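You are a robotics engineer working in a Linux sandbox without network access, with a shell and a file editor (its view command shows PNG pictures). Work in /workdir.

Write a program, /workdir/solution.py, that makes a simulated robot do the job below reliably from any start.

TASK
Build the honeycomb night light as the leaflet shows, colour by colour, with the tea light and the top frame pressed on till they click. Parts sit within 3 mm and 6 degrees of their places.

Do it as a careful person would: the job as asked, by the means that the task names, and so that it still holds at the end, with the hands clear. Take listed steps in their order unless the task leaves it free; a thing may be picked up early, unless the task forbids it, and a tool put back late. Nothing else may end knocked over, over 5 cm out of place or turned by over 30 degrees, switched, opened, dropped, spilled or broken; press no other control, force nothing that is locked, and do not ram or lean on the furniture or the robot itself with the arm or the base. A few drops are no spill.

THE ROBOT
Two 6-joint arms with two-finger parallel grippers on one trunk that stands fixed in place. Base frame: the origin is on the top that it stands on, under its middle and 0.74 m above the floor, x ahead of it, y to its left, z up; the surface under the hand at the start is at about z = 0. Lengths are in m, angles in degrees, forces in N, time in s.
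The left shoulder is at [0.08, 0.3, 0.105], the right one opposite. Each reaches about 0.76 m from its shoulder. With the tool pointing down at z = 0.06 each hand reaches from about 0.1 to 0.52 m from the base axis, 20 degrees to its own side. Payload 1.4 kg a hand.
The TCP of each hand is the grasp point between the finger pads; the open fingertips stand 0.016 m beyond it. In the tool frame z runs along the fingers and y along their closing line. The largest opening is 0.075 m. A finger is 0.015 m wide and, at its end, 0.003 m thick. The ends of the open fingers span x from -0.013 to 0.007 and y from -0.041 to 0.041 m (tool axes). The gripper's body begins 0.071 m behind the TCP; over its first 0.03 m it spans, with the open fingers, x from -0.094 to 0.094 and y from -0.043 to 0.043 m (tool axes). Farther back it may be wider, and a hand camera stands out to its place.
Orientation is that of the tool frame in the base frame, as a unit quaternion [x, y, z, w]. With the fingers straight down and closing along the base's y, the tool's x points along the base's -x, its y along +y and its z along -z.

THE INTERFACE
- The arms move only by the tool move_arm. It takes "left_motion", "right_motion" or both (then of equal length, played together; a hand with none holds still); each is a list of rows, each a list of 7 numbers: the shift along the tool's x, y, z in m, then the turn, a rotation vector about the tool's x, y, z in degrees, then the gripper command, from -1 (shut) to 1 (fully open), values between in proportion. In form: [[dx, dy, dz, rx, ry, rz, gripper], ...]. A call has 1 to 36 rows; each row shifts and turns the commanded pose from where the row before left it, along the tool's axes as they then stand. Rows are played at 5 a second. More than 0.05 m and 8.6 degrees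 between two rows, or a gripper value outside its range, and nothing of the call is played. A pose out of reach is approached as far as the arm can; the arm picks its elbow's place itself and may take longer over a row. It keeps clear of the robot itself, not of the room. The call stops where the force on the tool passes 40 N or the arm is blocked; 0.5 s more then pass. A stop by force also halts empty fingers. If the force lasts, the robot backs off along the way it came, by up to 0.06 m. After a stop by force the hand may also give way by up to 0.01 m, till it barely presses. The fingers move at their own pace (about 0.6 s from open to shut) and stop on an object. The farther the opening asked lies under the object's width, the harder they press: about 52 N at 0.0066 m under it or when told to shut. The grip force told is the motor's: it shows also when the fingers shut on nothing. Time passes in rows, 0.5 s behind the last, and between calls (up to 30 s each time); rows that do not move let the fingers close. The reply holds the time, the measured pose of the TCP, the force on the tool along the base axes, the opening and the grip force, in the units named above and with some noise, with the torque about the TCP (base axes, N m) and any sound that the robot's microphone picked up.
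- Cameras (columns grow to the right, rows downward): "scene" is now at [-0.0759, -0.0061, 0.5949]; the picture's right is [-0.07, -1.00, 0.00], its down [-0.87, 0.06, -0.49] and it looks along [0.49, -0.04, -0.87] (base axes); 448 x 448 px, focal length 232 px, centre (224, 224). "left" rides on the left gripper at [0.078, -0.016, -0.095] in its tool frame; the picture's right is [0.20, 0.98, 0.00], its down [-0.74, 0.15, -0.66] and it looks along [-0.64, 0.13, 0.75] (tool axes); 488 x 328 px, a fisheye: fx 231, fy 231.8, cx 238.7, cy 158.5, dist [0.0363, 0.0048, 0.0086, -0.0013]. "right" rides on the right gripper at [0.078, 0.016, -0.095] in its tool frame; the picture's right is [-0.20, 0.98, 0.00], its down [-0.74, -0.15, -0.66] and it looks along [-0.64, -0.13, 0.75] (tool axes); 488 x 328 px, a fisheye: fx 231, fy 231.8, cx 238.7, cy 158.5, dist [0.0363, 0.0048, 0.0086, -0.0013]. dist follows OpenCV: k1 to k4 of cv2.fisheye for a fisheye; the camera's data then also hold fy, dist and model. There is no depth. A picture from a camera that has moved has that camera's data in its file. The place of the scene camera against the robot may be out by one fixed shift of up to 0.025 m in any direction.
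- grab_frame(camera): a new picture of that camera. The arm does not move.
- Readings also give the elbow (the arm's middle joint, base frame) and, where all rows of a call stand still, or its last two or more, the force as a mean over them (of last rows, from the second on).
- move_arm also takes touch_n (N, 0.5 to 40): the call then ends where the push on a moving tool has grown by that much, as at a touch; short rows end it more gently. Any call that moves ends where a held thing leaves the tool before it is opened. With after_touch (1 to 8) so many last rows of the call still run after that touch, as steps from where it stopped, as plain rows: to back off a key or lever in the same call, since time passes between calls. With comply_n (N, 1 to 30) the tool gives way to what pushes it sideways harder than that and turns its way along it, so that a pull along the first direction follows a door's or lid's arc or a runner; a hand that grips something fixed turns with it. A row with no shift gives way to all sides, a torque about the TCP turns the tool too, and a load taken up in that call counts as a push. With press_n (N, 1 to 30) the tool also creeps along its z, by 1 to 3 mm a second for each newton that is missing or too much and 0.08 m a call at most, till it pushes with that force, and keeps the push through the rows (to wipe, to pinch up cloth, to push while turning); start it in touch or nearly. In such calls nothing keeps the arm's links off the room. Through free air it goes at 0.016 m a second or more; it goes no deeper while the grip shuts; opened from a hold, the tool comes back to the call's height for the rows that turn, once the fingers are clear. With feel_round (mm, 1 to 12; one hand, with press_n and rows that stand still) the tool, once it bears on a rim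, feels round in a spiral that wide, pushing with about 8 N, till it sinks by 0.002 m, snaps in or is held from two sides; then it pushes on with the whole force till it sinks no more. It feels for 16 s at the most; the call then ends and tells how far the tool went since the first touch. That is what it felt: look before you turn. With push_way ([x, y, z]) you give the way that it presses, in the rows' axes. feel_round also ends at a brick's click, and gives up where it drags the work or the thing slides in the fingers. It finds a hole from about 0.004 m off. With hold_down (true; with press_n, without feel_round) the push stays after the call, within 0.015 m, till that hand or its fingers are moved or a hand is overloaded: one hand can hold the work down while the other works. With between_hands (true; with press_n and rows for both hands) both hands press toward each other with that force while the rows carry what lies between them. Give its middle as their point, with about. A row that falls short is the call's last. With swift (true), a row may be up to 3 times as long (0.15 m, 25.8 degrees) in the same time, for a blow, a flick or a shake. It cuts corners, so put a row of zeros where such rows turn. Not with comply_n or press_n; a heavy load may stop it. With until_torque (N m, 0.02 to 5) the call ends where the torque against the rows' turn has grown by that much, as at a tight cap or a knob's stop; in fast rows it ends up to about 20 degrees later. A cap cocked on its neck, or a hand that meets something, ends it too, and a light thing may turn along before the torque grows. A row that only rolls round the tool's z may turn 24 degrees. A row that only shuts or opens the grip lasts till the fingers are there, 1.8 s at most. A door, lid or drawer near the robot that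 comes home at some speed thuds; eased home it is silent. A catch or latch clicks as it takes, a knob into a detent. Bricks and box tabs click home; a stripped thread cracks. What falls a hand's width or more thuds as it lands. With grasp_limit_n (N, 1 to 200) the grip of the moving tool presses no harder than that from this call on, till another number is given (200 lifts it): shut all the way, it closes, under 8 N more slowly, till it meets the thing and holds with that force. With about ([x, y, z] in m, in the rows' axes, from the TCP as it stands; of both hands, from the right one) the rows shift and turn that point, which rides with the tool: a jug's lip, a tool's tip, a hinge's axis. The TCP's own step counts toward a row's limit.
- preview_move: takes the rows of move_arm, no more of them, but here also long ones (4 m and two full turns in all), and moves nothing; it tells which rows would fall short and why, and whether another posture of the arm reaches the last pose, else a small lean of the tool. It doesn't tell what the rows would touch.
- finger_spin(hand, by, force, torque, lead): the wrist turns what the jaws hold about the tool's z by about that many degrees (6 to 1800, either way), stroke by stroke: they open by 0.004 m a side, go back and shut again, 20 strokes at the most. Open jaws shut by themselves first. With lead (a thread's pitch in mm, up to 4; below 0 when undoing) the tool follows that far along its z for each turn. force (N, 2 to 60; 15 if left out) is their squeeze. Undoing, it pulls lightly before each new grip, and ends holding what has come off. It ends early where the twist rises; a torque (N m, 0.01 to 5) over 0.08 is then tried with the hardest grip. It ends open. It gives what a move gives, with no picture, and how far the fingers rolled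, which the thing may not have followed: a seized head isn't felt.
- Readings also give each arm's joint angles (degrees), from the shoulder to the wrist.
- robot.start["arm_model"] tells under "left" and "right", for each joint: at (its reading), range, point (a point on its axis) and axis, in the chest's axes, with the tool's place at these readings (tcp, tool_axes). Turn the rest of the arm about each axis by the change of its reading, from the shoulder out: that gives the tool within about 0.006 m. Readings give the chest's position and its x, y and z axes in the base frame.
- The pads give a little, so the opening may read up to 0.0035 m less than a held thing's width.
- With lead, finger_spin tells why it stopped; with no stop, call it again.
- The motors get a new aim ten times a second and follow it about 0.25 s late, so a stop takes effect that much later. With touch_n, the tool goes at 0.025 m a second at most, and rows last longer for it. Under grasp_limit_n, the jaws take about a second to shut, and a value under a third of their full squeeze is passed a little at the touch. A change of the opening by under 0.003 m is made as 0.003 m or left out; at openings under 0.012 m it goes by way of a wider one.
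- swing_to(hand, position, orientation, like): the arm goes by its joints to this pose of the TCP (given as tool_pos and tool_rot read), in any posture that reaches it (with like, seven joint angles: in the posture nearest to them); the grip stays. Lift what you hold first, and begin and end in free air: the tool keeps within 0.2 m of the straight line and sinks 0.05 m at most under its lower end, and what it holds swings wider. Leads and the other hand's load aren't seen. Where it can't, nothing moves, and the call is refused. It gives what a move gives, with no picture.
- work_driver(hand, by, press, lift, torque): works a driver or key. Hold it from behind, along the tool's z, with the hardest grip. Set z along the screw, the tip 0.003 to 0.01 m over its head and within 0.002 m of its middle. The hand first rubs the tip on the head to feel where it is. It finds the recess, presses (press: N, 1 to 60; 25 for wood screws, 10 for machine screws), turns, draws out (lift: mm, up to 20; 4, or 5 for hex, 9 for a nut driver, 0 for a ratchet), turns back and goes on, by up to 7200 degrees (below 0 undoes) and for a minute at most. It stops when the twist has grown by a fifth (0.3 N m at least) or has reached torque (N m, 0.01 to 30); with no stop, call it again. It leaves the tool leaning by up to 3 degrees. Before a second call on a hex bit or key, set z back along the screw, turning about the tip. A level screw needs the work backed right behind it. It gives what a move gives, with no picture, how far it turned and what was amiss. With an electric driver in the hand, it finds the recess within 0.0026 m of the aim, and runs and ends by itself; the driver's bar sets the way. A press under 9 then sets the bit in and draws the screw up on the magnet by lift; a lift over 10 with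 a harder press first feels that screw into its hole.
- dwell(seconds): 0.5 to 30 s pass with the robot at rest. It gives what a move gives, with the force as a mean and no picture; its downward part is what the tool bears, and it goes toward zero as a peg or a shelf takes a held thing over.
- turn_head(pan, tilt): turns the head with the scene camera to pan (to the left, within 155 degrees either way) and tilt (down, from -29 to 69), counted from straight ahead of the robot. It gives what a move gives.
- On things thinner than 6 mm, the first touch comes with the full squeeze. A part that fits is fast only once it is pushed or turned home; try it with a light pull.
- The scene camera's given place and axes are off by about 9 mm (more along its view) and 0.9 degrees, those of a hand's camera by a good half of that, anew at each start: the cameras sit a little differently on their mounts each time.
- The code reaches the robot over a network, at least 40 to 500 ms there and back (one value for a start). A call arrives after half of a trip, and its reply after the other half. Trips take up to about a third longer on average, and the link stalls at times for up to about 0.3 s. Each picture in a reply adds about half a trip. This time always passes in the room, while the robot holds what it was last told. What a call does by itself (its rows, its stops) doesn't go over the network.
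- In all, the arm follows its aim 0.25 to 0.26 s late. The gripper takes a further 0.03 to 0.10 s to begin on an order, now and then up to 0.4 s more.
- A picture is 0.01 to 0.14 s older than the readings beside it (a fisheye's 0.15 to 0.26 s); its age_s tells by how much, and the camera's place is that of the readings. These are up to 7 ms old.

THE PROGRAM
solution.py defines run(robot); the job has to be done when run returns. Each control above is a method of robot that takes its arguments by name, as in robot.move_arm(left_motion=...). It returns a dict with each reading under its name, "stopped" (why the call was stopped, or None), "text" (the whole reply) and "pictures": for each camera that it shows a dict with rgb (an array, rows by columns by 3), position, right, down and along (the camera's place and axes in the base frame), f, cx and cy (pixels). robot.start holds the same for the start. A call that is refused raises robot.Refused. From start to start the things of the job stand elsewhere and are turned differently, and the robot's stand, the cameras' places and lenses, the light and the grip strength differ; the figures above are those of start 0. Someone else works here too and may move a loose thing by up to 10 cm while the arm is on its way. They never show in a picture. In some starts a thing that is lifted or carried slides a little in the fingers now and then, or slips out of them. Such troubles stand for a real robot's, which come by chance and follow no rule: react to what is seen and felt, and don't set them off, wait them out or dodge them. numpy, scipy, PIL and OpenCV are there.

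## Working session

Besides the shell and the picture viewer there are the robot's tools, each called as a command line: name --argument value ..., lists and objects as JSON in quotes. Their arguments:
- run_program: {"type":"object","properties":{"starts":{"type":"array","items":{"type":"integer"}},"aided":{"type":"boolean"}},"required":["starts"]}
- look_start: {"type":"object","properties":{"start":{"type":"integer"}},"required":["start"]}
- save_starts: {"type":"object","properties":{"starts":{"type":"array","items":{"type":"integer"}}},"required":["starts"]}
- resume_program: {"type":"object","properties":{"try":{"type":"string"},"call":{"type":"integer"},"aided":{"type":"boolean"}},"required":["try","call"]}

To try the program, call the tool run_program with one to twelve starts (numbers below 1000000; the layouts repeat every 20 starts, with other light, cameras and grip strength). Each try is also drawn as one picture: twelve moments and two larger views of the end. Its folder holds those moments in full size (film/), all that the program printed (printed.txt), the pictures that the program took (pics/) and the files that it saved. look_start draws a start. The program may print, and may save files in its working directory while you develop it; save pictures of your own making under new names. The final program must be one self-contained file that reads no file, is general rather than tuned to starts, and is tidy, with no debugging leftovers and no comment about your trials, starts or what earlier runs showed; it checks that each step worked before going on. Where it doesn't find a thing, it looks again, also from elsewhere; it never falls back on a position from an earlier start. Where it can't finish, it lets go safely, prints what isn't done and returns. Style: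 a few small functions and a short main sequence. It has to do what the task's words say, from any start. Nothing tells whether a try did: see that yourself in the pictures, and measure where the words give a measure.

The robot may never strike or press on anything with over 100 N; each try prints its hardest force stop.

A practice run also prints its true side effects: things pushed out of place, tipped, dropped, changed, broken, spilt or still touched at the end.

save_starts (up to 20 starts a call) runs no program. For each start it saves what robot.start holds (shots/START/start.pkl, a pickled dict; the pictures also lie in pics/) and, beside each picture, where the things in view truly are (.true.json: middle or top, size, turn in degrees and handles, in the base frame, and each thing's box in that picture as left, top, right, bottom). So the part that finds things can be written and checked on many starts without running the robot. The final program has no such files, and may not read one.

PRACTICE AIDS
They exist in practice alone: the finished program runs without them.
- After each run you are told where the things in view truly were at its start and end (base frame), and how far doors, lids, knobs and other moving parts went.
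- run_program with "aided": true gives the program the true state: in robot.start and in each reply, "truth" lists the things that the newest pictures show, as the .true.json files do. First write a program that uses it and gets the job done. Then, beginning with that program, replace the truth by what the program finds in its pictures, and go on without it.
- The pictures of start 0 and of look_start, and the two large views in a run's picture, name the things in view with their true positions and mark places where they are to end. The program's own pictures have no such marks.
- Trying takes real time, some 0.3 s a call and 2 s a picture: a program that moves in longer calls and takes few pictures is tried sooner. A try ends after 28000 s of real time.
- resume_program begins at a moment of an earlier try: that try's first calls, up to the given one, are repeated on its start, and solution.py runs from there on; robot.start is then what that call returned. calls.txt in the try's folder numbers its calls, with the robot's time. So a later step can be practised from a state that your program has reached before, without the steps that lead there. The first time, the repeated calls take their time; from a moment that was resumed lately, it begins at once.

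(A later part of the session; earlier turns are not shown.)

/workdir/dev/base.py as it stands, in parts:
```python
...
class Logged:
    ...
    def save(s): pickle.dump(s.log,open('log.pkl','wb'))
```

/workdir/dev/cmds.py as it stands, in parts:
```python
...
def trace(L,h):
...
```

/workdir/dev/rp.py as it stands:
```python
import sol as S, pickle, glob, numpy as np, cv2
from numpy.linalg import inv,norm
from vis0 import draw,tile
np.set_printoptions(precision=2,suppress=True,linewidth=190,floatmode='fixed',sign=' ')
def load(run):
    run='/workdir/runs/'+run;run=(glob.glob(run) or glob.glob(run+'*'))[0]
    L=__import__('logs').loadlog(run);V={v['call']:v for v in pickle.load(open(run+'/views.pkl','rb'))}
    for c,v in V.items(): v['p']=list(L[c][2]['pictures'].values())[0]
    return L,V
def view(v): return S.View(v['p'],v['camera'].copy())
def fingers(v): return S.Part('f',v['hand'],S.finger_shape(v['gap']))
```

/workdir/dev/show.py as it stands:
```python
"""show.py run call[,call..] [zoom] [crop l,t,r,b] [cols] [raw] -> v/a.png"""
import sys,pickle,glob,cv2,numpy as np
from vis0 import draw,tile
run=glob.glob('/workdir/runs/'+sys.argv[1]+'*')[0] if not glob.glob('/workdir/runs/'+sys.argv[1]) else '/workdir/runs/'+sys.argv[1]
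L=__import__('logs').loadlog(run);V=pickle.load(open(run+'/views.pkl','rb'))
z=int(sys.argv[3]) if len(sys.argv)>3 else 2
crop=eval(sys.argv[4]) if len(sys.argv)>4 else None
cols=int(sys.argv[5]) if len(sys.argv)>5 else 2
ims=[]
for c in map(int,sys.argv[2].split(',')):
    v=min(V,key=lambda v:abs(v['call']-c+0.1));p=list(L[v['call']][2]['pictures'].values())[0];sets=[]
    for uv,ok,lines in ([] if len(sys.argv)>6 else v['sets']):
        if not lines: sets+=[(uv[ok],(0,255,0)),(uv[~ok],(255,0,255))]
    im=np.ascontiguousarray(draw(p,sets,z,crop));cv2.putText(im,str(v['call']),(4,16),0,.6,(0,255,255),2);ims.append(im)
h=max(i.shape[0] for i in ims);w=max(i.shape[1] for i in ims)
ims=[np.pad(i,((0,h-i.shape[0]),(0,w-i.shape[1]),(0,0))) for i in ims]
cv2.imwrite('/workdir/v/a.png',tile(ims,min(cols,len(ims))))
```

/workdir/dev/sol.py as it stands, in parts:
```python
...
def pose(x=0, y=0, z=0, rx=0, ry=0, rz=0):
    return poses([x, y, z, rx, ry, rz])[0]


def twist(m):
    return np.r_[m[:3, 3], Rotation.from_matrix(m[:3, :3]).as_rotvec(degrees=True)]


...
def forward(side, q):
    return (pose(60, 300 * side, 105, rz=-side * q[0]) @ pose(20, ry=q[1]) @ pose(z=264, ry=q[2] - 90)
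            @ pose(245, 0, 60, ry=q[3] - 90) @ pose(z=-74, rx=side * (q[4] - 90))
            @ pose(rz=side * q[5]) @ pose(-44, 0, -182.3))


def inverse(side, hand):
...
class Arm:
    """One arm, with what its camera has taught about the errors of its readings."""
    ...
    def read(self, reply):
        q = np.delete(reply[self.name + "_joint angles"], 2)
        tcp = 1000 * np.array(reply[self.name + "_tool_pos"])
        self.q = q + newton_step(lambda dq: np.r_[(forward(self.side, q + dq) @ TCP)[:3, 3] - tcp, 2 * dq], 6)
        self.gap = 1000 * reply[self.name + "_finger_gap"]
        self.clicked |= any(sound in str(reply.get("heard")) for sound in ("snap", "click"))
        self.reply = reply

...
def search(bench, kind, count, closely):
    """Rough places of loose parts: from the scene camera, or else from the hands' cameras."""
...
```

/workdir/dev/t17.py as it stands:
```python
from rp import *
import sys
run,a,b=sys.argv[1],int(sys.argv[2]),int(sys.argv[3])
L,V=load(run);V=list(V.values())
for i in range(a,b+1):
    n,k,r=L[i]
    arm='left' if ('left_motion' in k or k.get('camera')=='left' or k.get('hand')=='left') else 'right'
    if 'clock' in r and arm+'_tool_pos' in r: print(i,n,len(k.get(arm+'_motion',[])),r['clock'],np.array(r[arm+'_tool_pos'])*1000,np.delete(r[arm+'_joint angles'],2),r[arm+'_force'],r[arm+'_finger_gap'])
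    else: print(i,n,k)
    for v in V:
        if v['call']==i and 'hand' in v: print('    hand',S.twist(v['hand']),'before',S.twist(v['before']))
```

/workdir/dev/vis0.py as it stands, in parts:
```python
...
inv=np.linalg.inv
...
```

```bash
cd /workdir && cat dev/cmds.py; cat > dev/t18.py <<'E'
from rp import *
import sys
run,arm,a,b=sys.argv[1],sys.argv[2],int(sys.argv[3]),int(sys.argv[4])
L,V=load(run);side=1 if arm=='left' else -1
class R: start=L[0][2]
A=S.Arm(R,arm);C=A.command@S.TCP
for i in range(1,b+1):
    n,k,r=L[i];rows=k.get(arm+'_motion',[])
    for j,row in enumerate(rows):
        C=C@S.pose(*np.array(row[:6])*[1000,1000,1000,1,1,1])
        if i>=a and j>=len(rows)-3: print('   cmd',S.inverse(side,C@inv(S.TCP)),C[:3,3])
    if i>=a and rows: A.read(r);print(i,'got',A.q,r[arm+'_force'],r['clock'],[l for l in r['text'].split('\n') if 'allow' in l and arm in l])
E
python3 dev/t18.py 022_start79 left 53 66
```

```text
"""cmd.py run arm from to: commanded vs measured joints"""
import sys,pickle,glob,numpy as np,sol as S
np.set_printoptions(precision=1,suppress=True,linewidth=190,floatmode='fixed',sign=' ')
def trace(L,h):
    side=1 if h=='left' else -1
    class R: start=L[0][2]
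    a=S.Arm(R,h);C=a.command@S.TCP
    for i,(n,k,r) in enumerate(L):
        if n=='swing_to' and k['hand']==h:
            C=S.pose(*1000*np.array(k['position']));C[:3,:3]=S.Rotation.from_quat(k['orientation']).as_matrix()
        elif h+'_motion' not in k: continue
        Q=[]
        for row in k.get(h+'_motion',[[0]*7]): C=C@S.pose(*np.array(row[:6])*[1000,1000,1000,1,1,1]);Q.append(S.inverse(side,C@np.linalg.inv(S.TCP)))
        a.read(r);yield i,n,np.array(Q),a.q,r
if __name__=='__main__':
    L=pickle.load(open(glob.glob('/workdir/runs/'+sys.argv[1])[0]+'/log.pkl','rb'));h=sys.argv[2]
    for i,n,Q,q,r in trace(L,h):
        if int(sys.argv[3])<=i<=int(sys.argv[4]): print(i,n[:2],len(Q),'%.1f'%r['clock'],'q',q,'q-cmd',q-Q[-1]-S.SAG,'J4max %.1f'%Q[:,3].max(),'z %.0f'%(1000*r[h+'_tool_pos'][2]-35),r.get('heard',''))
   cmd [ 53.88  47.93  53.24  65.70  89.51 -11.60] [349.29 -83.82  49.42]
   cmd [ 53.88  47.93  53.24  65.70  89.51 -11.60] [349.29 -83.82  49.42]
   cmd [ 53.88  45.96  53.24  65.70  89.51 -11.60] [350.26 -85.15  65.28]
53 got [ 53.83  46.04  53.52  65.71  89.49 -11.60] [2.3, -3.8, 1.0] 100.9 ["left joints allow a turn about the tool's z of: [110.0, -130.0]"]
   cmd [ 53.83  45.94  53.17  65.71  89.49 -11.60] [350.66 -85.16  65.78]
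   cmd [ 53.83  45.94  53.17  65.71  89.49 -11.60] [350.66 -85.16  65.78]
55 got [ 53.84  45.92  53.82  65.61  89.49 -11.60] [0.7, 0.0, -1.6] 102.4 ["left joints allow a turn about the tool's z of: [110.0, -130.0]"]
   cmd [ 53.74  43.66  38.61  78.10  89.47 -11.65] [348.16 -80.38 147.50]
   cmd [ 53.74  43.66  38.61  78.10  89.47 -11.65] [348.16 -80.38 147.50]
   cmd [ 53.82  44.14  39.61  77.15  89.48 -11.61] [348.59 -82.14 139.53]
56 got [ 53.81  43.02  39.84  76.64  89.69 -11.70] [-2.1, 1.9, -0.7] 104.8 ["left joints allow a turn about the tool's z of: [110.0, -130.0]"]
   cmd [ 54.65  45.78  41.21  75.43  91.54 -10.49] [349.03 -85.87 120.03]
   cmd [ 54.65  45.78  41.21  75.43  91.54 -10.49] [349.03 -85.87 120.03]
   cmd [ 54.17  43.91  40.21  76.38  90.76 -11.34] [349.88 -82.92 139.16]
58 got [ 54.00  44.18  41.49  76.01  90.60 -11.40] [1.0, -0.2, -0.1] 106.6 ["left joints allow a turn about the tool's z of: [110.0, -130.0]"]
   cmd [ 54.63  54.25  37.59  77.67  91.11 -11.15] [348.72 -86.53  67.40]
   cmd [ 54.63  54.25  37.59  77.67  91.11 -11.15] [348.72 -86.53  67.40]
   cmd [ 54.15  52.38  38.59  76.72  90.69 -11.36] [352.16 -86.20  78.15]
59 got [ 54.09  52.75  37.90  75.43  90.41 -11.50] [1.6, -3.5, 2.3] 109.0 ["left joints allow a turn about the tool's z of: [110.0, -130.0]"]
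   cmd [ 54.09  52.65  37.55  78.40  88.49 -11.50] [345.31 -86.46  80.07]
   cmd [ 54.09  52.65  37.55  76.43  89.90 -11.50] [353.54 -90.81  80.55]
61 got [ 54.03  52.58  36.48  74.98  90.19 -11.50] [1.3, -2.6, 0.9] 110.4 ["left joints allow a turn about the tool's z of: [110.0, -130.0]"]
   cmd [ 54.03  56.06  36.13  74.98  90.19 -11.50] [359.73 -97.12  59.20]
   cmd [ 54.03  56.06  36.13  74.98  90.19 -11.50] [359.73 -97.12  59.20]
   cmd [ 54.03  54.02  36.13  74.98  90.19 -11.50] [360.50 -98.20  76.18]
62 got [ 53.94  53.52  36.39  74.37  90.29 -11.50] [-0.8, 0.7, 0.9] 112.6 ["left joints allow a turn about the tool's z of: [110.0, -130.0]"]
   cmd [ 53.94  56.38  36.04  74.37  90.29 -11.50] [362.10 -98.62  57.05]
   cmd [ 53.94  56.38  36.04  74.37  90.29 -11.50] [362.10 -98.62  57.05]
   cmd [ 53.94  54.03  36.04  74.37  90.29 -11.50] [363.02 -99.88  76.73]
63 got [ 53.99  53.77  36.01  74.24  90.20 -11.50] [-1.4, 0.7, 2.1] 114.1 ["left joints allow a turn about the tool's z of: [110.0, -130.0]"]
   cmd [ 53.99  57.07  35.66  74.24  90.20 -11.50] [ 362.28 -100.05   52.99]
   cmd [ 53.99  57.07  35.66  74.24  90.20 -11.50] [ 362.28 -100.05   52.99]
   cmd [ 53.99  54.22  35.66  74.24  90.20 -11.50] [ 363.45 -101.66   76.99]
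64 got [ 53.99  53.80  35.94  73.95  90.20 -11.50] [-1.6, 1.8, -0.5] 115.8 ["left joints allow a turn about the tool's z of: [110.0, -130.0]"]
   cmd [ 53.99  54.97  36.24  73.71  90.13 -11.50] [ 363.29 -101.74   68.10]
65 got [ 54.01  54.30  35.21  74.22  90.10 -11.50] [0.9, -2.7, 7.0] 116.5 ["left joints allow a turn about the tool's z of: [110.0, -130.0]"]
   cmd [ 53.99  56.25  36.89  73.46  90.05 -11.50] [ 361.85 -100.18   54.46]
66 got [ 53.93  54.10  35.79  73.79  89.99 -11.50] [-0.9, 0.5, 4.9] 117.3 ["left joints allow a turn about the tool's z of: [110.0, -130.0]"]
```

```bash
cd /workdir && python3 dev/show.py 022_start79 57,60 2 None 2
```

```text
(no output)
```

View /workdir/v/a.png

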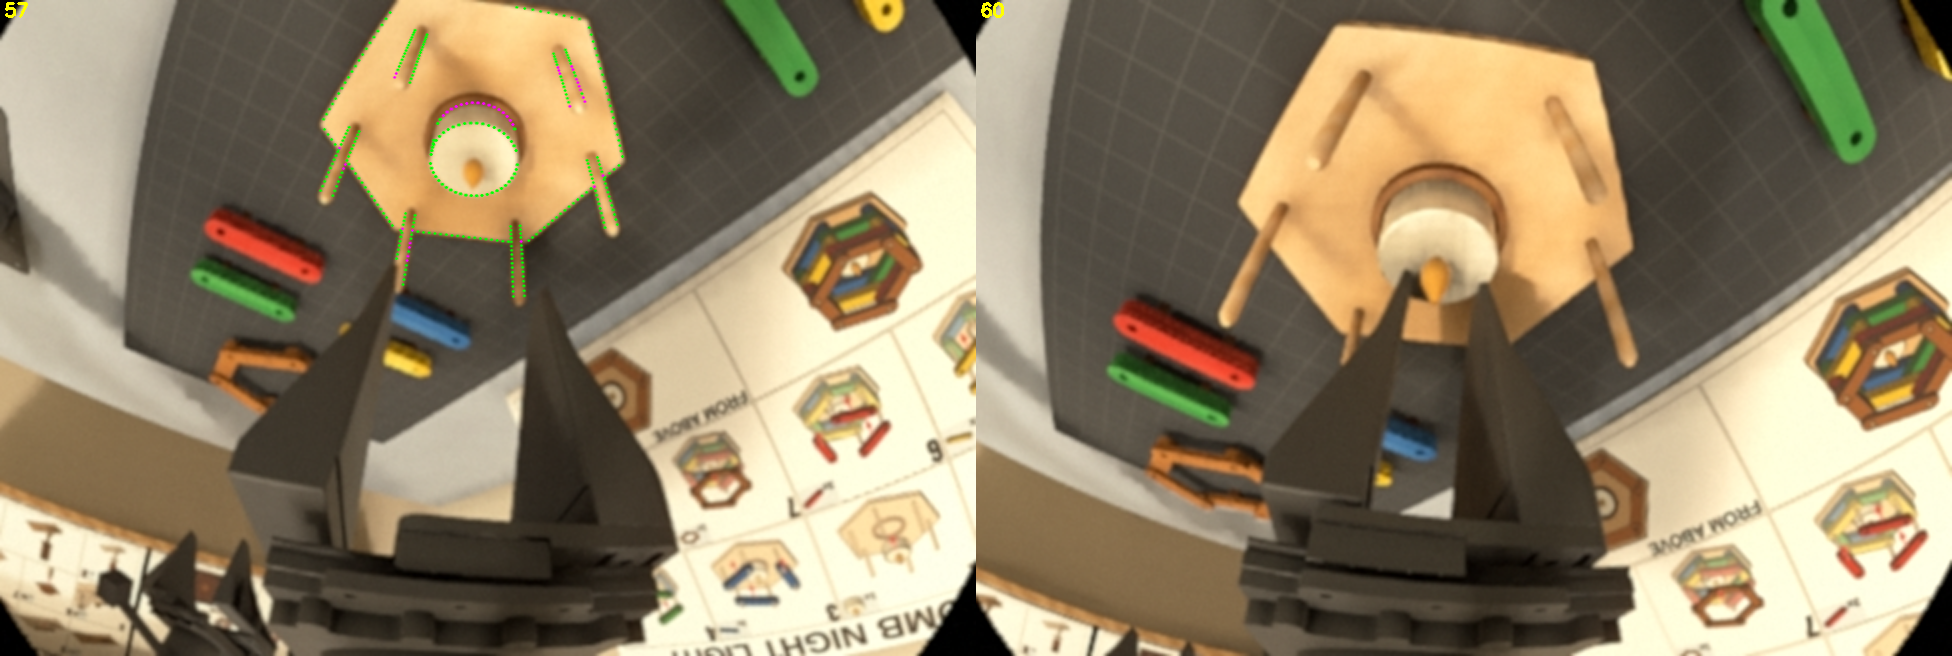

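```bash
cd /workdir && python3 dev/show.py 022_start68 83,106 3 "(120,20,380,240)" 2; cat > dev/t19.py <<'E'
import sys,pickle,glob,numpy as np,sol as S
from cmds import trace
np.set_printoptions(precision=2)
from multiprocessing import Pool
def one(f):
    L=pickle.load(open(f,'rb'));out=[]
    for h in ('left','right'):
        since=0
        for i,n,Q,q,r in trace(L,h):
            if r['stopped']: break
            if n=='swing_to': low=99;continue
            low=min(Q[:,2].min(),locals().get('low',99))
            out.append(np.r_[q,q-Q[-1]-S.SAG,low,np.linalg.norm(r[h+'_force']),len(Q),i,int(f.split('start')[1].split('/')[0]),h=='left'])
    return np.array(out)
if __name__=='__main__':
    X=np.vstack(Pool(8).map(one,glob.glob('runs/02[02]_*/log.pkl')+glob.glob('runs/015_*/log.pkl')));np.save('/tmp/X.npy',X)
    X=X[X[:,14]>1]
    for lo,hi in zip([0,37,38,39,40,42,45,50,60,80],[37,38,39,40,42,45,50,60,80,200]):
        m=(X[:,2]>=lo)&(X[:,2]<hi);print(lo,hi,m.sum(),'mean',X[m,7:10].mean(0),'p1',np.percentile(X[m,7:10],1,axis=0),'p99',np.percentile(X[m,7:10],99,axis=0))
E
python3 dev/t19.py; grep -h -B2 " press " runs/022*/dbg.txt runs/020*/dbg.txt runs/015*/dbg.txt | grep -E "press" | cut -c1-100 | awk '{printf "%s %s %s | ", $3,$4,$NF}'; nproc
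```

```text
0 37 16 mean [-0.80 -0.59 -0.08] p1 [-7.72 -1.59 -2.13] p99 [ 0.74  0.03  0.75]
37 38 22 mean [ 0.19 -0.83  0.01] p1 [-0.52 -2.27 -1.90] p99 [ 1.28  0.36  1.36]
38 39 23 mean [ 0.07 -0.38 -0.12] p1 [-0.69 -1.62 -3.59] p99 [ 1.08  0.31  0.75]
39 40 58 mean [ 0.24 -0.49 -0.12] p1 [-0.99 -1.82 -3.97] p99 [ 1.48  0.99  0.90]
40 42 174 mean [ 0.06 -0.12 -0.09] p1 [-0.76 -1.12 -1.49] p99 [ 1.04  1.30  0.58]
42 45 181 mean [-0.05 -0.06 -0.10] p1 [-0.83 -1.26 -1.22] p99 [ 0.83  1.51  0.55]
45 50 407 mean [ 0.06 -0.09 -0.02] p1 [-0.68 -1.26 -0.77] p99 [ 0.90  1.10  0.74]
50 60 1132 mean [ 0.05 -0.08  0.03] p1 [-0.97 -1.06 -0.69] p99 [ 0.74  0.90  0.75]
60 80 2378 mean [ 0.04 -0.09  0.05] p1 [-0.85 -0.91 -0.68] p99 [ 0.65  0.75  0.90]
80 200 4836 mean [ 0.04 -0.13  0.08] p1 [-1.02 -0.92 -0.56] p99 [ 0.62  0.60  1.08]
True 24 -4.23] | True 16 -2.53] | True 24 -3.24] | True 16 -3.85] | True 20 -3.65] | True 16 -3.41] | True 20 -3.51] | True 16 -3.73] | True 24 -4.35] | True 16 -3.54] | True 20 -3.98] | True 20 -3.20] | True 16 -2.77] | True 24 -3.73] | True 16 -3.51] | True 24 -5.55] | True 16 -3.67] | True 24 -5.43] | True 16 -3.09] | True 24 -4.09] | True 16 -3.41] | False 36 -27.58] | True 24 -3.26] | False 8 -0.89] | False 8 -0.18] | False 8 -0.87] | True 16 -3.49] | True 20 -4.02] | True 16 -3.55] | True 24 -4.46] | True 16 -3.92] | True 20 -3.93] | True 16 -3.88] | True 20 -3.95] | True 16 -3.61] | True 20 -4.55] | True 16 -3.32] | True 24 -3.40] | True 16 -2.13] | True 20 -3.17] | True 16 -3.05] | True 24 -4.15] | True 16 -3.16] | True 24 -4.37] | True 16 -2.63] | True 28 -3.22] | True 16 -4.81] | True 24 -4.73] | True 16 -3.71] | True 20 -3.63] | True 16 -3.54] | True 16 -3.51] | True 16 -2.92] | True 20 -3.85] | True 16 -4.57] | True 24 -3.91] | True 16 -3.46]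 | True 24 -3.66] | True 16 -3.70] | True 20 -4.97] | True 16 -3.72] | True 24 -5.26] | True 16 -3.90] | True 24 -4.08] | True 16 -3.62] | True 16 -4.42] | 2
```

View /workdir/v/a.png

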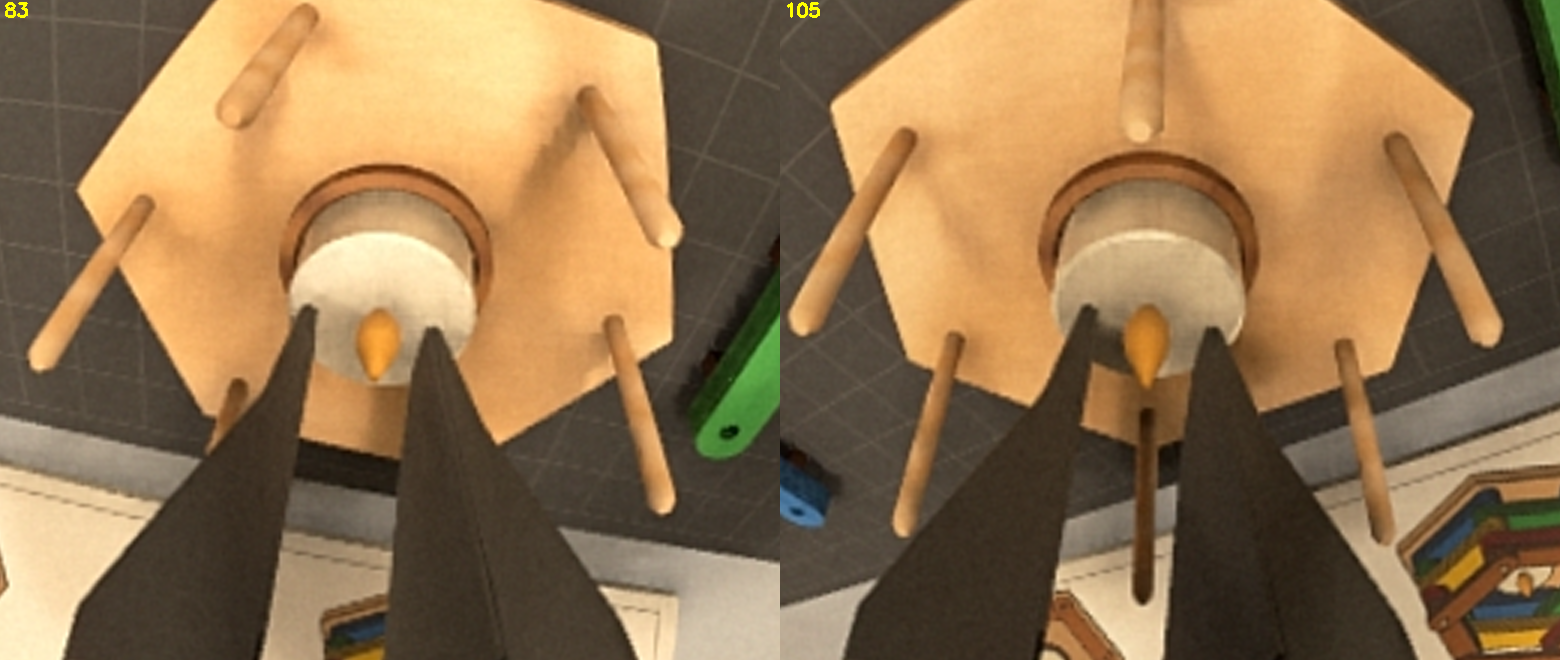

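```bash
cd /workdir && for r in runs/022_* runs/015_*; do echo -n "$(basename $r): "; grep -h " plan " $r/dbg.txt | awk '{printf "%s%s ", substr($3,1,1),$5}'; echo; done; python3 - <<'E'
import numpy as np
np.set_printoptions(precision=1,suppress=True,linewidth=190,floatmode='fixed',sign=' ')
X=np.load('/tmp/X.npy');X=X[X[:,14]>1]
m=(abs(X[:,9])>1.5)|(abs(X[:,8])>1.6)
print(m.sum());print(X[m&(X[:,2]<60)][:,[1,2,3,7,8,9,12,13,14,15,16,17]])
E
```

```text
022_start60: l7 r7 l7 l7 r7 l7 l7 r7 l7 l7 l7 r7 l7 r7 
022_start61: l7 l7 l7 r10 l7 r7 l7 l7 l7 r10 l7 r7 l7 r7 
022_start64: l10 r7 r7 l16 r7 r10 l13 r7 l16 l19 r7 r7 l13 r7 
022_start65: l7 l7 r10 l13 r7 l7 l7 l7 l13 r10 l7 r7 l7 r7 
022_start67: l7 r7 l7 l10 l7 r7 l7 r7 l7 l10 l7 r7 l7 r7 
022_start68: l7 l31 l16 r7 l10 l13 r13 l7 l16 r31 l13 r10 
022_start69: l7 r7 l7 l10 l7 r7 l7 r7 l7 l10 l7 r7 l7 r7 
022_start72: l7 l7 r7 l7 l7 l7 r7 l1 r7 l7 l7 l7 r7 r7 
022_start74: l7 r7 l7 l13 r7 l7 l7 r7 l7 l13 l7 r7 l7 r7 
022_start77: l7 r7 l7 l10 l7 r7 l7 l7 r7 l7 l7 r7 l7 r7 
022_start78: l7 l7 r7 l10 l7 r7 l7 r7 l7 l10 l7 r7 l7 r7 
022_start79: l7 
015_start20: l7 r7 l7 l7 r7 l7 l7 r7 l7 l7 l7 r7 l7 r7 
015_start22: r16 r7 r7 r10 r7 r7 r7 r7 r7 r7 r7 r7 r1 r7 
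015_start23: l7 l7 l10 r13 l7 r7 l7 l7 l10 r13 l7 r7 l7 r7 
015_start24: l10 r7 r7 l13 r7 r10 l13 r7 l13 l19 r7 r7 l13 r7 
015_start25: l7 l7 r10 l13 r7 l7 l7 l7 l13 r10 l7 r7 l7 r7 
015_start27: l7 r7 l7 l7 l7 r7 l7 r7 l7 l10 l7 r7 l7 r7 
015_start31: l7 l7 r7 l7 l7 r7 l7 l7 r7 l7 l7 r7 l7 r7 
015_start32: l7 l7 r7 l7 l7 l7 r7 l7 r7 l1 l7 l7 r7 r7 
015_start34: l7 r7 l7 l16 r7 l7 l7 r7 l7 l13 l7 r7 l7 r7 
015_start37: l7 r7 l7 l10 l7 r7 l7 r7 l7 l10 l7 r7 l7 r7 r7 
015_start38: l7 l7 r7 l10 l7 r7 l7 r7 l7 l10 l7 r7 l7 r7 
015_start39: l7 r7 l7 l13 r7 l7 l7 r7 l7 l13 l7 l7 r7 l7 r7 
62
[[ 45.0  45.6  81.9   0.6  -1.8   1.1  42.8   2.1   5.0 141.0  43.0   0.0]
 [ 48.1  36.2  69.2  -9.0   0.0  -2.3  35.7   1.9   3.0  74.0  79.0   1.0]
 [ 31.8  43.8  71.9 -13.0   5.0  -5.6  35.7   3.6  12.0  75.0  79.0   1.0]
 [ 44.6  37.6  76.4  -0.4  -1.2  -2.0  37.4   2.3   5.0  90.0  79.0   1.0]
 [ 44.2  42.6  75.4   0.1   2.4  -1.3  38.8   2.2  22.0  97.0  79.0   1.0]
 [ 37.4  56.8  78.9  -1.9   1.8  -1.2  54.6   5.6   2.0 164.0  46.0   1.0]
 [ 44.7  39.5  83.2   0.5  -1.8   0.0  39.8   3.5  11.0  75.0  77.0   1.0]
 [ 46.8  41.6  82.6  -0.6   1.7  -0.8  38.5   2.6  16.0 438.0  64.0   1.0]
 [ 47.6  39.7  80.8   1.1  -1.8   0.6  40.1   0.9  20.0 119.0  48.0   1.0]
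 [ 45.4  41.7  84.8   1.1  -1.8   0.9  42.1   2.0   6.0 174.0  68.0   0.0]
 [ 54.0  35.7  83.3  -0.1  -1.6   0.8  36.8   2.8   2.0  67.0  74.0   1.0]
 [ 53.6  39.4  84.6   0.3  -1.8   0.4  40.5   2.5   5.0  62.0  23.0   1.0]
 [ 54.9  37.2  86.0   0.6  -2.2   1.5  39.0   3.7   5.0  63.0  23.0   1.0]
 [ 47.0  37.3  84.2   1.4  -2.3   1.0  37.5   1.4  10.0 118.0  23.0   1.0]
 [ 47.0  38.2  82.3   1.1  -1.6   0.8  38.5   5.0  27.0  44.0  34.0   1.0]
 [ 45.3  39.1  76.1   0.9  -0.8  -4.8  38.5   2.9   9.0 220.0  39.0   1.0]
 [ 45.2  38.5  76.4   1.0  -1.5  -4.5  38.7   6.1   8.0 351.0  39.0   1.0]
 [ 47.7  40.2  75.7   1.5  -0.5  -2.4  37.1   5.0   8.0 364.0  39.0   1.0]
 [ 45.5  39.5  75.1   1.8  -1.6  -3.4  37.1   5.3   8.0 370.0  39.0   1.0]
 [ 43.9  40.4  76.5   0.7  -0.9  -2.6  40.0   3.2  22.0 373.0  39.0   1.0]
 [ 48.1  39.9  82.4   0.8  -1.9   0.4  39.9   6.0  24.0  97.0  24.0   0.0]]
```

```bash
cd /workdir && python3 - <<'E'
import numpy as np,glob,re
np.set_printoptions(precision=1,suppress=True,linewidth=190,floatmode='fixed',sign=' ')
X=np.load('/tmp/X.npy');X=X[X[:,14]>1]
for f in sorted(glob.glob('runs/02[02]_*/dbg.txt')+glob.glob('runs/015_*/dbg.txt'),key=lambda f:int(f.split('start')[1].split('/')[0])%20):
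    s=int(f.split('start')[1].split('/')[0]);t=open(f).read();o=''
    for h in ('left','right'):
        e=np.array(re.search(h+r' errors \[(.*?)\]',t).group(1).split(),float)
        m=(X[:,16]==s)&(X[:,17]==(h=='left'))
        o+=' %s %s max %.1f res %.1f'%(h[0],e[7:10],X[m,3].max(),X[m&(X[:,3]>72),9].min(initial=0))
    print(s,s%20,o)
m=(X[:,16]%20==19)&(X[:,17]==1)&(X[:,3]>74)
print(X[m][:,[1,2,3,4,5,9,13,15,16]][::3])
E
```

```text
60 0  l [-0.4  0.2  1.8] max 84.1 res -0.7 r [-0.2 -0.6 -3.7] max 83.8 res -0.4
20 0  l [-0.4  0.3  1.8] max 83.9 res -0.7 r [-0.1 -0.7 -3.6] max 84.1 res -0.4
61 1  l [-0.4 -0.6 -2.3] max 84.2 res -1.0 r [-0.2 -0.2  0.7] max 84.4 res -0.6
41 1  l [-0.5 -0.5 -2.5] max 83.6 res -1.9 r [-0.3 -0.1  0.6] max 84.0 res -0.6
22 2  l [-0.2 -0.3  0.7] max 79.3 res -0.8 r [-0.1  0.3  3.3] max 79.6 res -0.7
43 3  l [-0.3 -0.1  1.5] max 85.1 res -0.6 r [-0.0 -0.8 -1.0] max 83.8 res -0.7
23 3  l [-0.7  0.6  1.3] max 86.0 res -0.4 r [-0.2 -0.6 -0.9] max 83.7 res -1.0
64 4  l [-0.7 -0.6 -2.7] max 83.9 res -1.2 r [-0.1  0.3  3.4] max 81.7 res -0.9
24 4  l [-0.5 -0.7 -2.7] max 84.4 res -0.5 r [-0.0  0.3  3.4] max 82.4 res -0.7
65 5  l [-0.5  0.0  0.4] max 84.1 res -0.5 r [-0.4 -0.5 -1.2] max 84.0 res -0.3
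25 5  l [-0.5  0.1  0.3] max 84.0 res -0.5 r [-0.3 -0.5 -1.2] max 84.8 res -0.6
46 6  l [-0.2 -0.4  0.6] max 84.3 res -1.2 r [-0.5 -0.2  0.3] max 83.5 res -1.0
67 7  l [-0.4  0.6  2.2] max 84.4 res -0.7 r [-0.3  0.9  4.5] max 79.6 res -0.7
27 7  l [-0.2  0.4  2.3] max 83.9 res -0.7 r [-0.3  0.9  4.5] max 80.4 res -0.4
48 8  l [-0.6 -0.1 -0.2] max 84.2 res -0.8 r [-0.4 -0.9 -3.0] max 83.6 res -1.1
68 8  l [-0.7  0.1 -0.4] max 83.4 res -0.4 r [-0.4 -0.8 -3.0] max 84.8 res -1.1
49 9  l [-0.3 -0.2 -0.5] max 83.8 res -1.1 r [-0.4 -0.3 -0.6] max 84.1 res -1.0
69 9  l [-0.1 -0.5 -0.2] max 83.8 res -0.8 r [-0.4 -0.1 -0.7] max 83.6 res -0.6
50 10  l [-0.2 -0.2  1.1] max 83.1 res -0.8 r [-0.1 -0.7 -0.9] max 83.4 res -1.3
31 11  l [-0.1 -0.2  0.8] max 83.6 res -0.5 r [-0.0  0.1  2.8] max 75.1 res -0.3
72 12  l [-0.4 -0.1  0.4] max 83.3 res -0.6 r [-0.2  0.1  1.4] max 83.2 res -0.4
32 12  l [-0.3  0.1  0.1] max 83.7 res -0.5 r [-0.3  0.1  1.5] max 83.0 res -0.4
53 13  l [-0.7  0.6  2.7] max 83.8 res -1.5 r [-0.5 -0.3 -1.0] max 84.1 res -1.3
74 14  l [-0.8  0.7  1.9] max 83.9 res -1.0 r [-0.6  0.2  0.1] max 84.0 res -0.4
34 14  l [-0.7  0.6  1.9] max 83.5 res -0.4 r [-0.3 -0.2  0.4] max 83.6 res -0.3
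55 15  l [-0.4 -1.0 -3.8] max 84.4 res -0.5 r [-0.3 -0.6 -1.6] max 84.3 res -0.8
56 16  l [ 0.1 -1.0 -1.5] max 84.4 res -0.6 r [-0.3 -0.8 -3.4] max 84.3 res -1.2
77 17  l [-0.2  0.7  4.1] max 83.2 res -0.4 r [-0.2 -0.2  0.6] max 83.6 res -0.3
37 17  l [-0.1  0.7  4.0] max 83.1 res -0.6 r [ 0.5 -0.8  0.8] max 84.2 res -0.3
78 18  l [-0.5  0.1  0.2] max 84.0 res -0.7 r [-0.3 -0.3 -0.7] max 84.0 res -0.6
58 18  l [-0.4 -0.1  0.2] max 84.7 res -0.9 r [ 0.1 -0.8 -0.5] max 84.0 res -0.6
38 18  l [-0.5  0.1  0.1] max 84.0 res -0.7 r [ 0.0 -0.7 -0.6] max 83.5 res -0.5
79 19  l [-0.2  1.5  7.0] max 77.0 res -2.0 r [-0.2 -0.2 -0.3] max 72.1 res 0.0
39 19  l [-0.6  2.2  6.6] max 77.5 res -4.8 r [-0.3 -0.2 -0.1] max 83.9 res -0.5
[[ 44.0  40.9  76.6  89.9 -11.5   0.1   4.2  46.0  79.0]
 [ 52.8  37.9  75.4  90.4 -11.5  -1.3   4.5  59.0  79.0]
 [ 53.8  36.0  74.2  90.2 -11.5  -0.1   2.6  63.0  79.0]
 [ 45.0  41.5  76.3  90.7  -1.6  -0.3   3.5  87.0  79.0]
 [ 44.9  41.1  76.4  90.9  -1.3  -0.3   4.1  93.0  79.0]
 [ 44.0  40.6  77.0  90.9  -1.3  -0.4   3.3 100.0  79.0]
 [ 44.9  40.5  76.3  90.9  -1.2  -0.8   3.2 111.0  79.0]
 [ 43.0  40.3  76.3  89.3 -15.2  -0.1   0.9  62.0  39.0]
 [ 51.3  40.8  75.3  90.8 -14.8  -0.3   2.6  67.0  39.0]
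 [ 51.2  41.1  75.4  90.8 -14.8  -0.3   2.2  70.0  39.0]
 [ 51.5  40.8  75.5  90.8 -14.8   0.2   3.3  73.0  39.0]
 [ 29.5  64.5  76.2  97.5  76.7   0.1   2.3 131.0  39.0]
 [ 45.3  39.1  76.1  92.6  13.6  -4.8   2.9 220.0  39.0]
 [ 44.0  43.9  76.8  92.1  14.2  -0.6   4.0 334.0  39.0]
 [ 42.2  48.7  74.1  92.2  13.8   0.0   2.3 340.0  39.0]
 [ 42.2  48.2  75.0  92.1  13.8   0.2   1.5 344.0  39.0]
 [ 43.8  40.8  75.7  93.0  12.6  -0.2   2.6 356.0  39.0]
 [ 43.9  40.4  76.5  91.1  -0.5  -2.6   3.2 373.0  39.0]]
```

```bash
cd /workdir && python3 - <<'E'
import numpy as np,glob,re,pickle
np.set_printoptions(precision=1,suppress=True,linewidth=190,floatmode='fixed',sign=' ')
for n in (0,17,19):
    st=pickle.load(open(f'shots/{n}/start.pkl','rb'));m=st['arm_model']['left']
    print(n,[ (j['at'],j['range']) for j in m['joints']] if 'joints' in m else str(m)[:600])
X=np.load('/tmp/X.npy');X=X[X[:,14]>1];T=np.zeros(len(X))
for f in glob.glob('runs/02[02]_*/dbg.txt')+glob.glob('runs/015_*/dbg.txt'):
    s=int(f.split('start')[1].split('/')[0]);t=open(f).read()
    for h in ('left','right'):
        e=np.array(re.search(h+r' errors \[(.*?)\]',t).group(1).split(),float)
        m=(X[:,16]==s)&(X[:,17]==(h=='left'));T[m]=X[m,3]+e[9]
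for lo in range(-60,70,10):
    m=(X[:,5]>=lo)&(X[:,5]<lo+10)
    print(lo,[ '%.1f(%d)'%(T[i],X[i,16]) for i in np.nonzero(m)[0][np.argsort(-T[m])[:5]]])
m=(X[:,16]%20==17)&(X[:,17]==1)&(X[:,3]>81)
print(X[m][:,[1,2,3,4,5,9,13,15,16]][::2])
E
python3 dev/t18.py 015_start39 left 218 222 | cut -c1-110; python3 dev/t17.py 015_start39 216 222
```

```text
0 {'at': [0.63, 25.21, 0.0, 75.45, 79.88, 89.22, 0.91], 'range': [[-148.0, 173.0], [-88.0, 118.0], [0.0, 0.0], [2.0, 175.0], [-88.0, 88.0], [2.0, 178.0], [-118.0, 118.0]], 'point': [[0.06, 0.3, -0.0409], [0.08, 0.2998, 0.0], [0.08, 0.2998, 0.0], [0.1925, 0.2985, 0.2389], [0.4443, 0.2957, 0.2525], [0.4831, 0.2953, 0.1782], [0.4433, 0.2953, 0.1432]], 'axis': [[0.0, 0.0, -1.0], [0.0111, 0.9999, 0.0], [0.0, 0.0, 0.0], [0.0111, 0.9999, 0.0], [0.0111, 0.9999, 0.0], [0.9999, -0.0111, -0.0094], [0.0096, 0.0135, 0.9999]], 'slides': [False, False, False, False, False, False, False], 'tcp': [0.398, 0.2933,
17 {'at': [0.62, 25.17, 0.0, 78.34, 77.33, 89.16, 1.02], 'range': [[-148.0, 173.0], [-88.0, 118.0], [0.0, 0.0], [2.0, 175.0], [-88.0, 88.0], [2.0, 178.0], [-118.0, 118.0]], 'point': [[0.06, 0.3, -0.0409], [0.08, 0.2998, 0.0], [0.08, 0.2998, 0.0], [0.1923, 0.2985, 0.239], [0.4445, 0.2958, 0.2401], [0.4829, 0.2954, 0.1655], [0.4429, 0.2953, 0.1308]], 'axis': [[0.0, 0.0, -1.0], [0.0108, 0.9999, 0.0], [0.0, 0.0, 0.0], [0.0108, 0.9999, 0.0], [0.0108, 0.9999, 0.0], [0.9998, -0.0108, -0.0146], [0.0147, 0.0144, 0.9998]], 'slides': [False, False, False, False, False, False, False], 'tcp': [0.397, 0.2931, 
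19 {'at': [0.57, 25.24, 0.0, 78.13, 77.4, 89.17, 1.08], 'range': [[-148.0, 173.0], [-88.0, 118.0], [0.0, 0.0], [2.0, 175.0], [-88.0, 88.0], [2.0, 178.0], [-118.0, 118.0]], 'point': [[0.06, 0.3, -0.0409], [0.08, 0.2998, 0.0], [0.08, 0.2998, 0.0], [0.1926, 0.2987, 0.2388], [0.4448, 0.2962, 0.2405], [0.4833, 0.2958, 0.166], [0.4433, 0.2957, 0.1313]], 'axis': [[0.0, 0.0, -1.0], [0.0099, 1.0, 0.0], [0.0, 0.0, 0.0], [0.0099, 1.0, 0.0], [0.0099, 1.0, 0.0], [0.9999, -0.0099, -0.0134], [0.0136, 0.0143, 0.9998]], 'slides': [False, False, False, False, False, False, False], 'tcp': [0.3976, 0.2934, 0.0009], 
-60 ['83.7(39)', '83.6(39)', '83.5(39)', '83.2(34)', '83.1(34)']
-50 ['85.1(61)', '85.0(37)', '84.9(58)', '84.9(27)', '84.5(61)']
-40 ['85.6(20)', '85.6(60)', '85.4(34)', '85.4(34)', '85.1(53)']
-30 ['86.6(43)', '86.4(43)', '85.6(43)', '84.5(43)', '84.4(43)']
-20 ['87.3(23)', '87.3(77)', '87.2(77)', '87.1(23)', '87.1(37)']
-10 ['86.5(53)', '86.2(53)', '86.2(53)', '86.0(53)', '86.0(53)']
0 ['85.2(43)', '85.2(27)', '85.2(67)', '85.1(27)', '84.8(43)']
10 ['86.5(67)', '85.5(23)', '85.4(74)', '85.4(34)', '85.3(37)']
20 ['85.1(77)', '84.9(77)', '84.8(77)', '84.6(72)', '84.5(37)']
30 ['85.9(60)', '85.7(20)', '85.1(20)', '84.8(60)', '83.7(60)']
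40 ['82.9(22)', '82.5(50)', '82.4(50)', '81.6(50)', '80.6(50)']
50 ['81.9(50)', '81.9(50)', '81.9(50)', '81.9(50)', '81.7(50)']
60 ['85.8(24)', '85.2(64)', '82.7(55)', '81.8(67)', '81.5(43)']
[[ 44.7  41.2  82.9  88.9 -17.6   0.3   2.2  51.0  77.0]
 [ 44.4  41.1  83.2  90.3 -17.1   0.2   2.2  62.0  77.0]
 [ 45.4  39.4  81.0  93.0  21.7   0.2   4.6 262.0  77.0]
 [ 45.4  39.1  82.9  88.7 -15.4  -0.3   3.6  59.0  37.0]
 [ 44.5  40.2  83.1  90.2 -14.8  -0.5   2.3  75.0  37.0]]
   cmd [ 46.43  39.28  61.69  62.24  91.77  12.84] [378.85 -41.92  79.03]
   cmd [ 46.43  39.28  61.69  62.24  91.77  12.84] [378.85 -41.92  79.03]
   cmd [ 46.64  41.08  60.69  63.19  92.55  13.56] [378.30 -41.32  69.32]
218 got [ 46.69  41.60  60.61  63.82  92.60  13.70] [-0.6, 1.2, -0.2] 423.5 ["left joints allow a turn about t
   cmd [ 46.69  41.50  60.26  63.82  92.60  13.70] [377.24 -40.71  67.82]
   cmd [ 46.69  41.50  60.26  63.82  92.60  13.70] [377.24 -40.71  67.82]
219 got [ 46.71  41.65  60.51  63.88  92.60  13.70] [0.1, -0.4, 0.0] 424.8 ["left joints allow a turn about th
   cmd [ 46.46  46.07  38.50  81.77  92.46  13.49] [377.10 -38.19 127.20]
   cmd [ 46.46  46.07  38.50  81.77  92.46  13.49] [377.10 -38.19 127.20]
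   cmd [ 46.66  44.27  39.50  80.82  92.58  13.67] [376.34 -39.52 136.96]
220 got [ 46.67  45.32  39.06  76.06  92.61  13.59] [2.4, -1.6, -0.3] 427.6 ["left joints allow a turn about t
   cmd [-43.54   8.12  84.53  54.34  89.33  -5.30] [ 347.77  576.40  189.60]
   cmd [-43.54   8.12  84.53  54.34  89.33  -5.30] [ 347.77  576.40  189.60]
   cmd [-43.06   6.59  85.53  55.29  89.30  -4.45] [ 343.89  567.18  192.08]
222 got [-43.11   6.90  85.68  55.18  89.30  -4.60] [0.8, 1.4, -0.2] 434.1 ["left joints allow a turn about th
216 move_arm 8 419.6 [376.60 -39.50  99.70] [ 46.70  43.90  48.90  74.00  92.70  13.70] [-1.6, 3.0, -2.2] 0.0148
217 grab_frame {'camera': 'left', 'tag': '', 'real': 2.177128314971924}
    hand [ 23.75  11.13  56.07  -1.19  -5.32 -31.09] before [ 23.67  11.04  56.29  -1.08  -5.38 -31.14]
218 move_arm 10 423.5 [376.20 -39.60  65.40] [ 46.70  41.60  60.60  63.80  92.60  13.70] [-0.6, 1.2, -0.2] 0.0148
219 move_arm 2 424.8 [376.20 -39.80  65.50] [ 46.70  41.60  60.50  63.90  92.60  13.70] [0.1, -0.4, 0.0] 0.0248
220 move_arm 9 427.6 [391.40 -55.30 133.30] [ 46.70  45.30  39.00  76.00  92.60  13.60] [2.4, -1.6, -0.3] 0.0248
221 grab_frame {'camera': 'left', 'tag': '', 'real': 1.9949748516082764}
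    hand [ 40.98  -4.81  83.84  -4.34 -11.46 -31.06] before [ 40.62  -6.31  85.21  -4.39 -10.72 -31.05]
222 move_arm 23 434.1 [ 343.90  567.80  189.30] [-43.10   6.90  85.70  55.20  89.30  -4.60] [0.8, 1.4, -0.2] 0.0248
```

```bash
cd /workdir && cat > dev/t20.py <<'E'
import sys,pickle,glob,numpy as np,sol as S
from cmds import trace
from numpy.linalg import inv
for run,h in (('015_start39','left'),('022_start79','left'),('015_start23','left')):
    L=pickle.load(open(f'runs/{run}/log.pkl','rb'));side=1 if h=='left' else -1;print(run)
    for i,n,Q,q,r in trace(L,h):
        res=q-Q[-1]-S.SAG
        if Q[:,3].max()>(76 if '23' not in run else 83) and i<(400 if '39' in run else 125 if '23' in run else 66) and len(Q)>1:
            T=S.forward(side,q)@S.TCP;J=[]
            for e in np.eye(6):
                T2=S.forward(side,q+e*0.01)@S.TCP
                J.append(np.r_[(T2-T)[:3,3]/1000,np.radians(S.twist(T2@inv(T))[3:])]/np.radians(0.01))
            tau=np.array(J)@np.r_[r[h+'_force'],r[h+'_wrist_torque']]
            print(i,len(Q),q[1:4],'cmdmax %.1f'%Q[:,3].max(),'res',res[1:4],'tau/k',np.degrees(tau/S.STIFFNESS)[1:4])
E
python3 dev/t20.py
```

```text
015_start39
1 15 [  3.5  92.7  58.6] cmdmax 83.9 res [-0.2  0.1 -0.1] tau/k [ 0.4  0.4  0.5]
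49 28 [ 45.4  40.2  76.9] cmdmax 78.3 res [ 1.0 -0.6 -0.4] tau/k [-0.5 -0.9 -3.4]
62 9 [ 43.0  40.3  76.3] cmdmax 77.4 res [-0.7 -0.7 -0.1] tau/k [ 0.1  0.2  0.6]
64 4 [ 45.8  37.3  76.6] cmdmax 78.7 res [ 0.9 -1.5 -1.2] tau/k [-0.4 -0.8 -3.5]
67 2 [ 51.3  40.8  75.3] cmdmax 77.2 res [ 0.0 -0.1 -0.3] tau/k [-0.4 -0.5 -1.7]
68 2 [ 51.1  40.9  75.9] cmdmax 77.5 res [-0.2 -0.0  0.2] tau/k [ 0.8  0.9  2.6]
70 2 [ 51.2  41.1  75.4] cmdmax 77.1 res [-0.1  0.2 -0.3] tau/k [-0.0  0.2  1.3]
79 10 [ 44.6  37.6  76.8] cmdmax 79.1 res [-0.4 -0.8 -1.4] tau/k [-0.4 -0.6 -2.0]
131 10 [ 29.5  64.5  76.2] cmdmax 77.1 res [ 0.1 -0.2  0.1] tau/k [-0.5 -0.5 -1.1]
133 23 [  4.8  89.8  53.0] cmdmax 79.8 res [ 0.3 -0.1  0.3] tau/k [ 0.1 -0.2 -0.9]
209 21 [ 44.0  43.1  76.7] cmdmax 78.9 res [ 0.6 -0.8 -1.2] tau/k [ 0.1  0.1  0.2]
220 9 [ 45.3  39.1  76.1] cmdmax 81.8 res [ 0.9 -0.8 -4.8] tau/k [-0.0 -0.5 -2.7]
222 23 [  6.9  85.7  55.2] cmdmax 79.2 res [ 0.2 -0.2 -0.1] tau/k [ 0.1 -0.1 -0.9]
225 21 [ 32.3  65.7  68.8] cmdmax 76.4 res [-0.1  0.6 -0.4] tau/k [ 0.2  0.5  1.5]
245 10 [ 38.5  49.8  77.5] cmdmax 78.3 res [ 0.0 -0.3  0.1] tau/k [ 0.0  0.0  0.0]
247 31 [  4.5  90.4  52.3] cmdmax 81.5 res [ 0.1 -0.1  0.0] tau/k [ 0.2  0.1 -0.2]
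293 8 [ 28.9  65.9  75.2] cmdmax 76.5 res [-0.1  0.4 -0.3] tau/k [ 0.0  0.1  0.2]
295 23 [  5.0  90.2  52.3] cmdmax 79.1 res [ 0.1  0.5 -0.3] tau/k [ 0.6  0.9  1.9]
334 17 [ 44.0  43.9  76.8] cmdmax 78.3 res [ 0.7 -1.0 -0.6] tau/k [-0.2 -0.6 -2.9]
351 8 [ 45.2  38.5  76.4] cmdmax 81.8 res [ 1.0 -1.5 -4.5] tau/k [-0.8 -1.2 -4.7]
353 23 [  5.8  87.1  53.1] cmdmax 77.3 res [ 0.4 -0.4  0.1] tau/k [ 0.4  0.4  0.5]
356 22 [ 43.8  40.8  75.7] cmdmax 76.8 res [ 0.9 -0.1 -0.2] tau/k [ 0.6  0.5  1.3]
358 9 [ 42.8  51.3  71.2] cmdmax 81.4 res [-0.2  0.1 -0.2] tau/k [ 0.5  0.7  1.9]
364 8 [ 47.7  40.2  75.7] cmdmax 79.0 res [ 1.5 -0.5 -2.4] tau/k [ 0.3 -0.4 -3.6]
366 10 [ 46.8  47.8  72.6] cmdmax 80.2 res [ 2.0  0.1 -0.3] tau/k [ 0.9  0.5 -0.1]
370 8 [ 45.5  39.5  75.1] cmdmax 79.5 res [ 1.8 -1.6 -3.4] tau/k [-0.8 -1.1 -4.1]
371 21 [  5.7  88.3  53.1] cmdmax 77.0 res [ 0.1  0.2 -0.2] tau/k [ 0.2  0.5  1.5]
373 22 [ 43.9  40.4  76.5] cmdmax 80.0 res [ 0.7 -0.9 -2.6] tau/k [ 0.7  0.6  1.1]
375 23 [  6.2  87.9  53.5] cmdmax 78.6 res [ 0.4 -0.1 -0.2] tau/k [-0.0  0.0  0.3]
022_start79
1 15 [  3.4  92.9  58.5] cmdmax 83.8 res [-0.3  0.3 -0.2] tau/k [-0.0  0.0  0.2]
46 25 [ 44.0  40.9  76.6] cmdmax 77.5 res [-0.1 -0.2  0.1] tau/k [-0.7 -0.8 -2.3]
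56 9 [ 43.0  39.8  76.6] cmdmax 78.1 res [-1.2 -0.1 -0.5] tau/k [ 0.1  0.4  1.8]
58 4 [ 44.2  41.5  76.0] cmdmax 76.4 res [ 0.2  0.9 -0.4] tau/k [ 0.1 -0.0 -0.3]
59 9 [ 52.8  37.9  75.4] cmdmax 77.7 res [ 0.3 -1.0 -1.3] tau/k [-0.8 -0.9 -2.7]
61 2 [ 52.6  36.5  75.0] cmdmax 78.4 res [-0.2 -1.4 -1.4] tau/k [-0.4 -0.6 -2.2]
015_start23
1 15 [  3.2  92.5  58.9] cmdmax 84.8 res [-0.5 -0.0  0.3] tau/k [-0.0 -0.0  0.1]
45 27 [ 44.9  41.8  83.8] cmdmax 84.8 res [ 0.1 -0.1 -0.1] tau/k [ 0.2  0.1  0.2]
55 9 [ 43.8  42.3  83.3] cmdmax 84.4 res [-0.1 -0.5 -0.1] tau/k [ 0.0  0.1  0.2]
60 2 [ 52.1  41.9  83.7] cmdmax 85.3 res [ 0.0 -0.1  0.3] tau/k [ 1.1  1.0  2.4]
61 6 [ 52.7  41.2  84.2] cmdmax 83.7 res [-0.2 -0.7  0.5] tau/k [ 0.7  1.0  3.1]
62 5 [ 53.6  39.4  84.6] cmdmax 84.2 res [ 0.3 -1.8  0.4] tau/k [-0.7 -0.5 -0.8]
63 5 [ 54.9  37.2  86.0] cmdmax 84.6 res [ 0.6 -2.2  1.5] tau/k [-1.0 -0.4  1.1]
70 2 [ 54.9  36.9  85.9] cmdmax 85.3 res [-0.1 -1.2  0.6] tau/k [ 0.2  0.2  0.4]
71 11 [ 44.0  43.0  83.2] cmdmax 84.8 res [ 0.7 -0.7  0.3] tau/k [-0.8 -1.1 -3.5]
96 21 [-1.0 97.8 57.9] cmdmax 83.0 res [ 0.8 -0.4  0.1] tau/k [-0.1 -0.3 -0.7]
108 19 [ 48.0  37.9  83.7] cmdmax 84.6 res [ 0.5 -0.9  0.1] tau/k [ 0.3  0.7  2.6]
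118 10 [ 47.0  37.3  84.2] cmdmax 84.1 res [ 1.4 -2.3  1.0] tau/k [-0.1 -0.2 -0.8]
```

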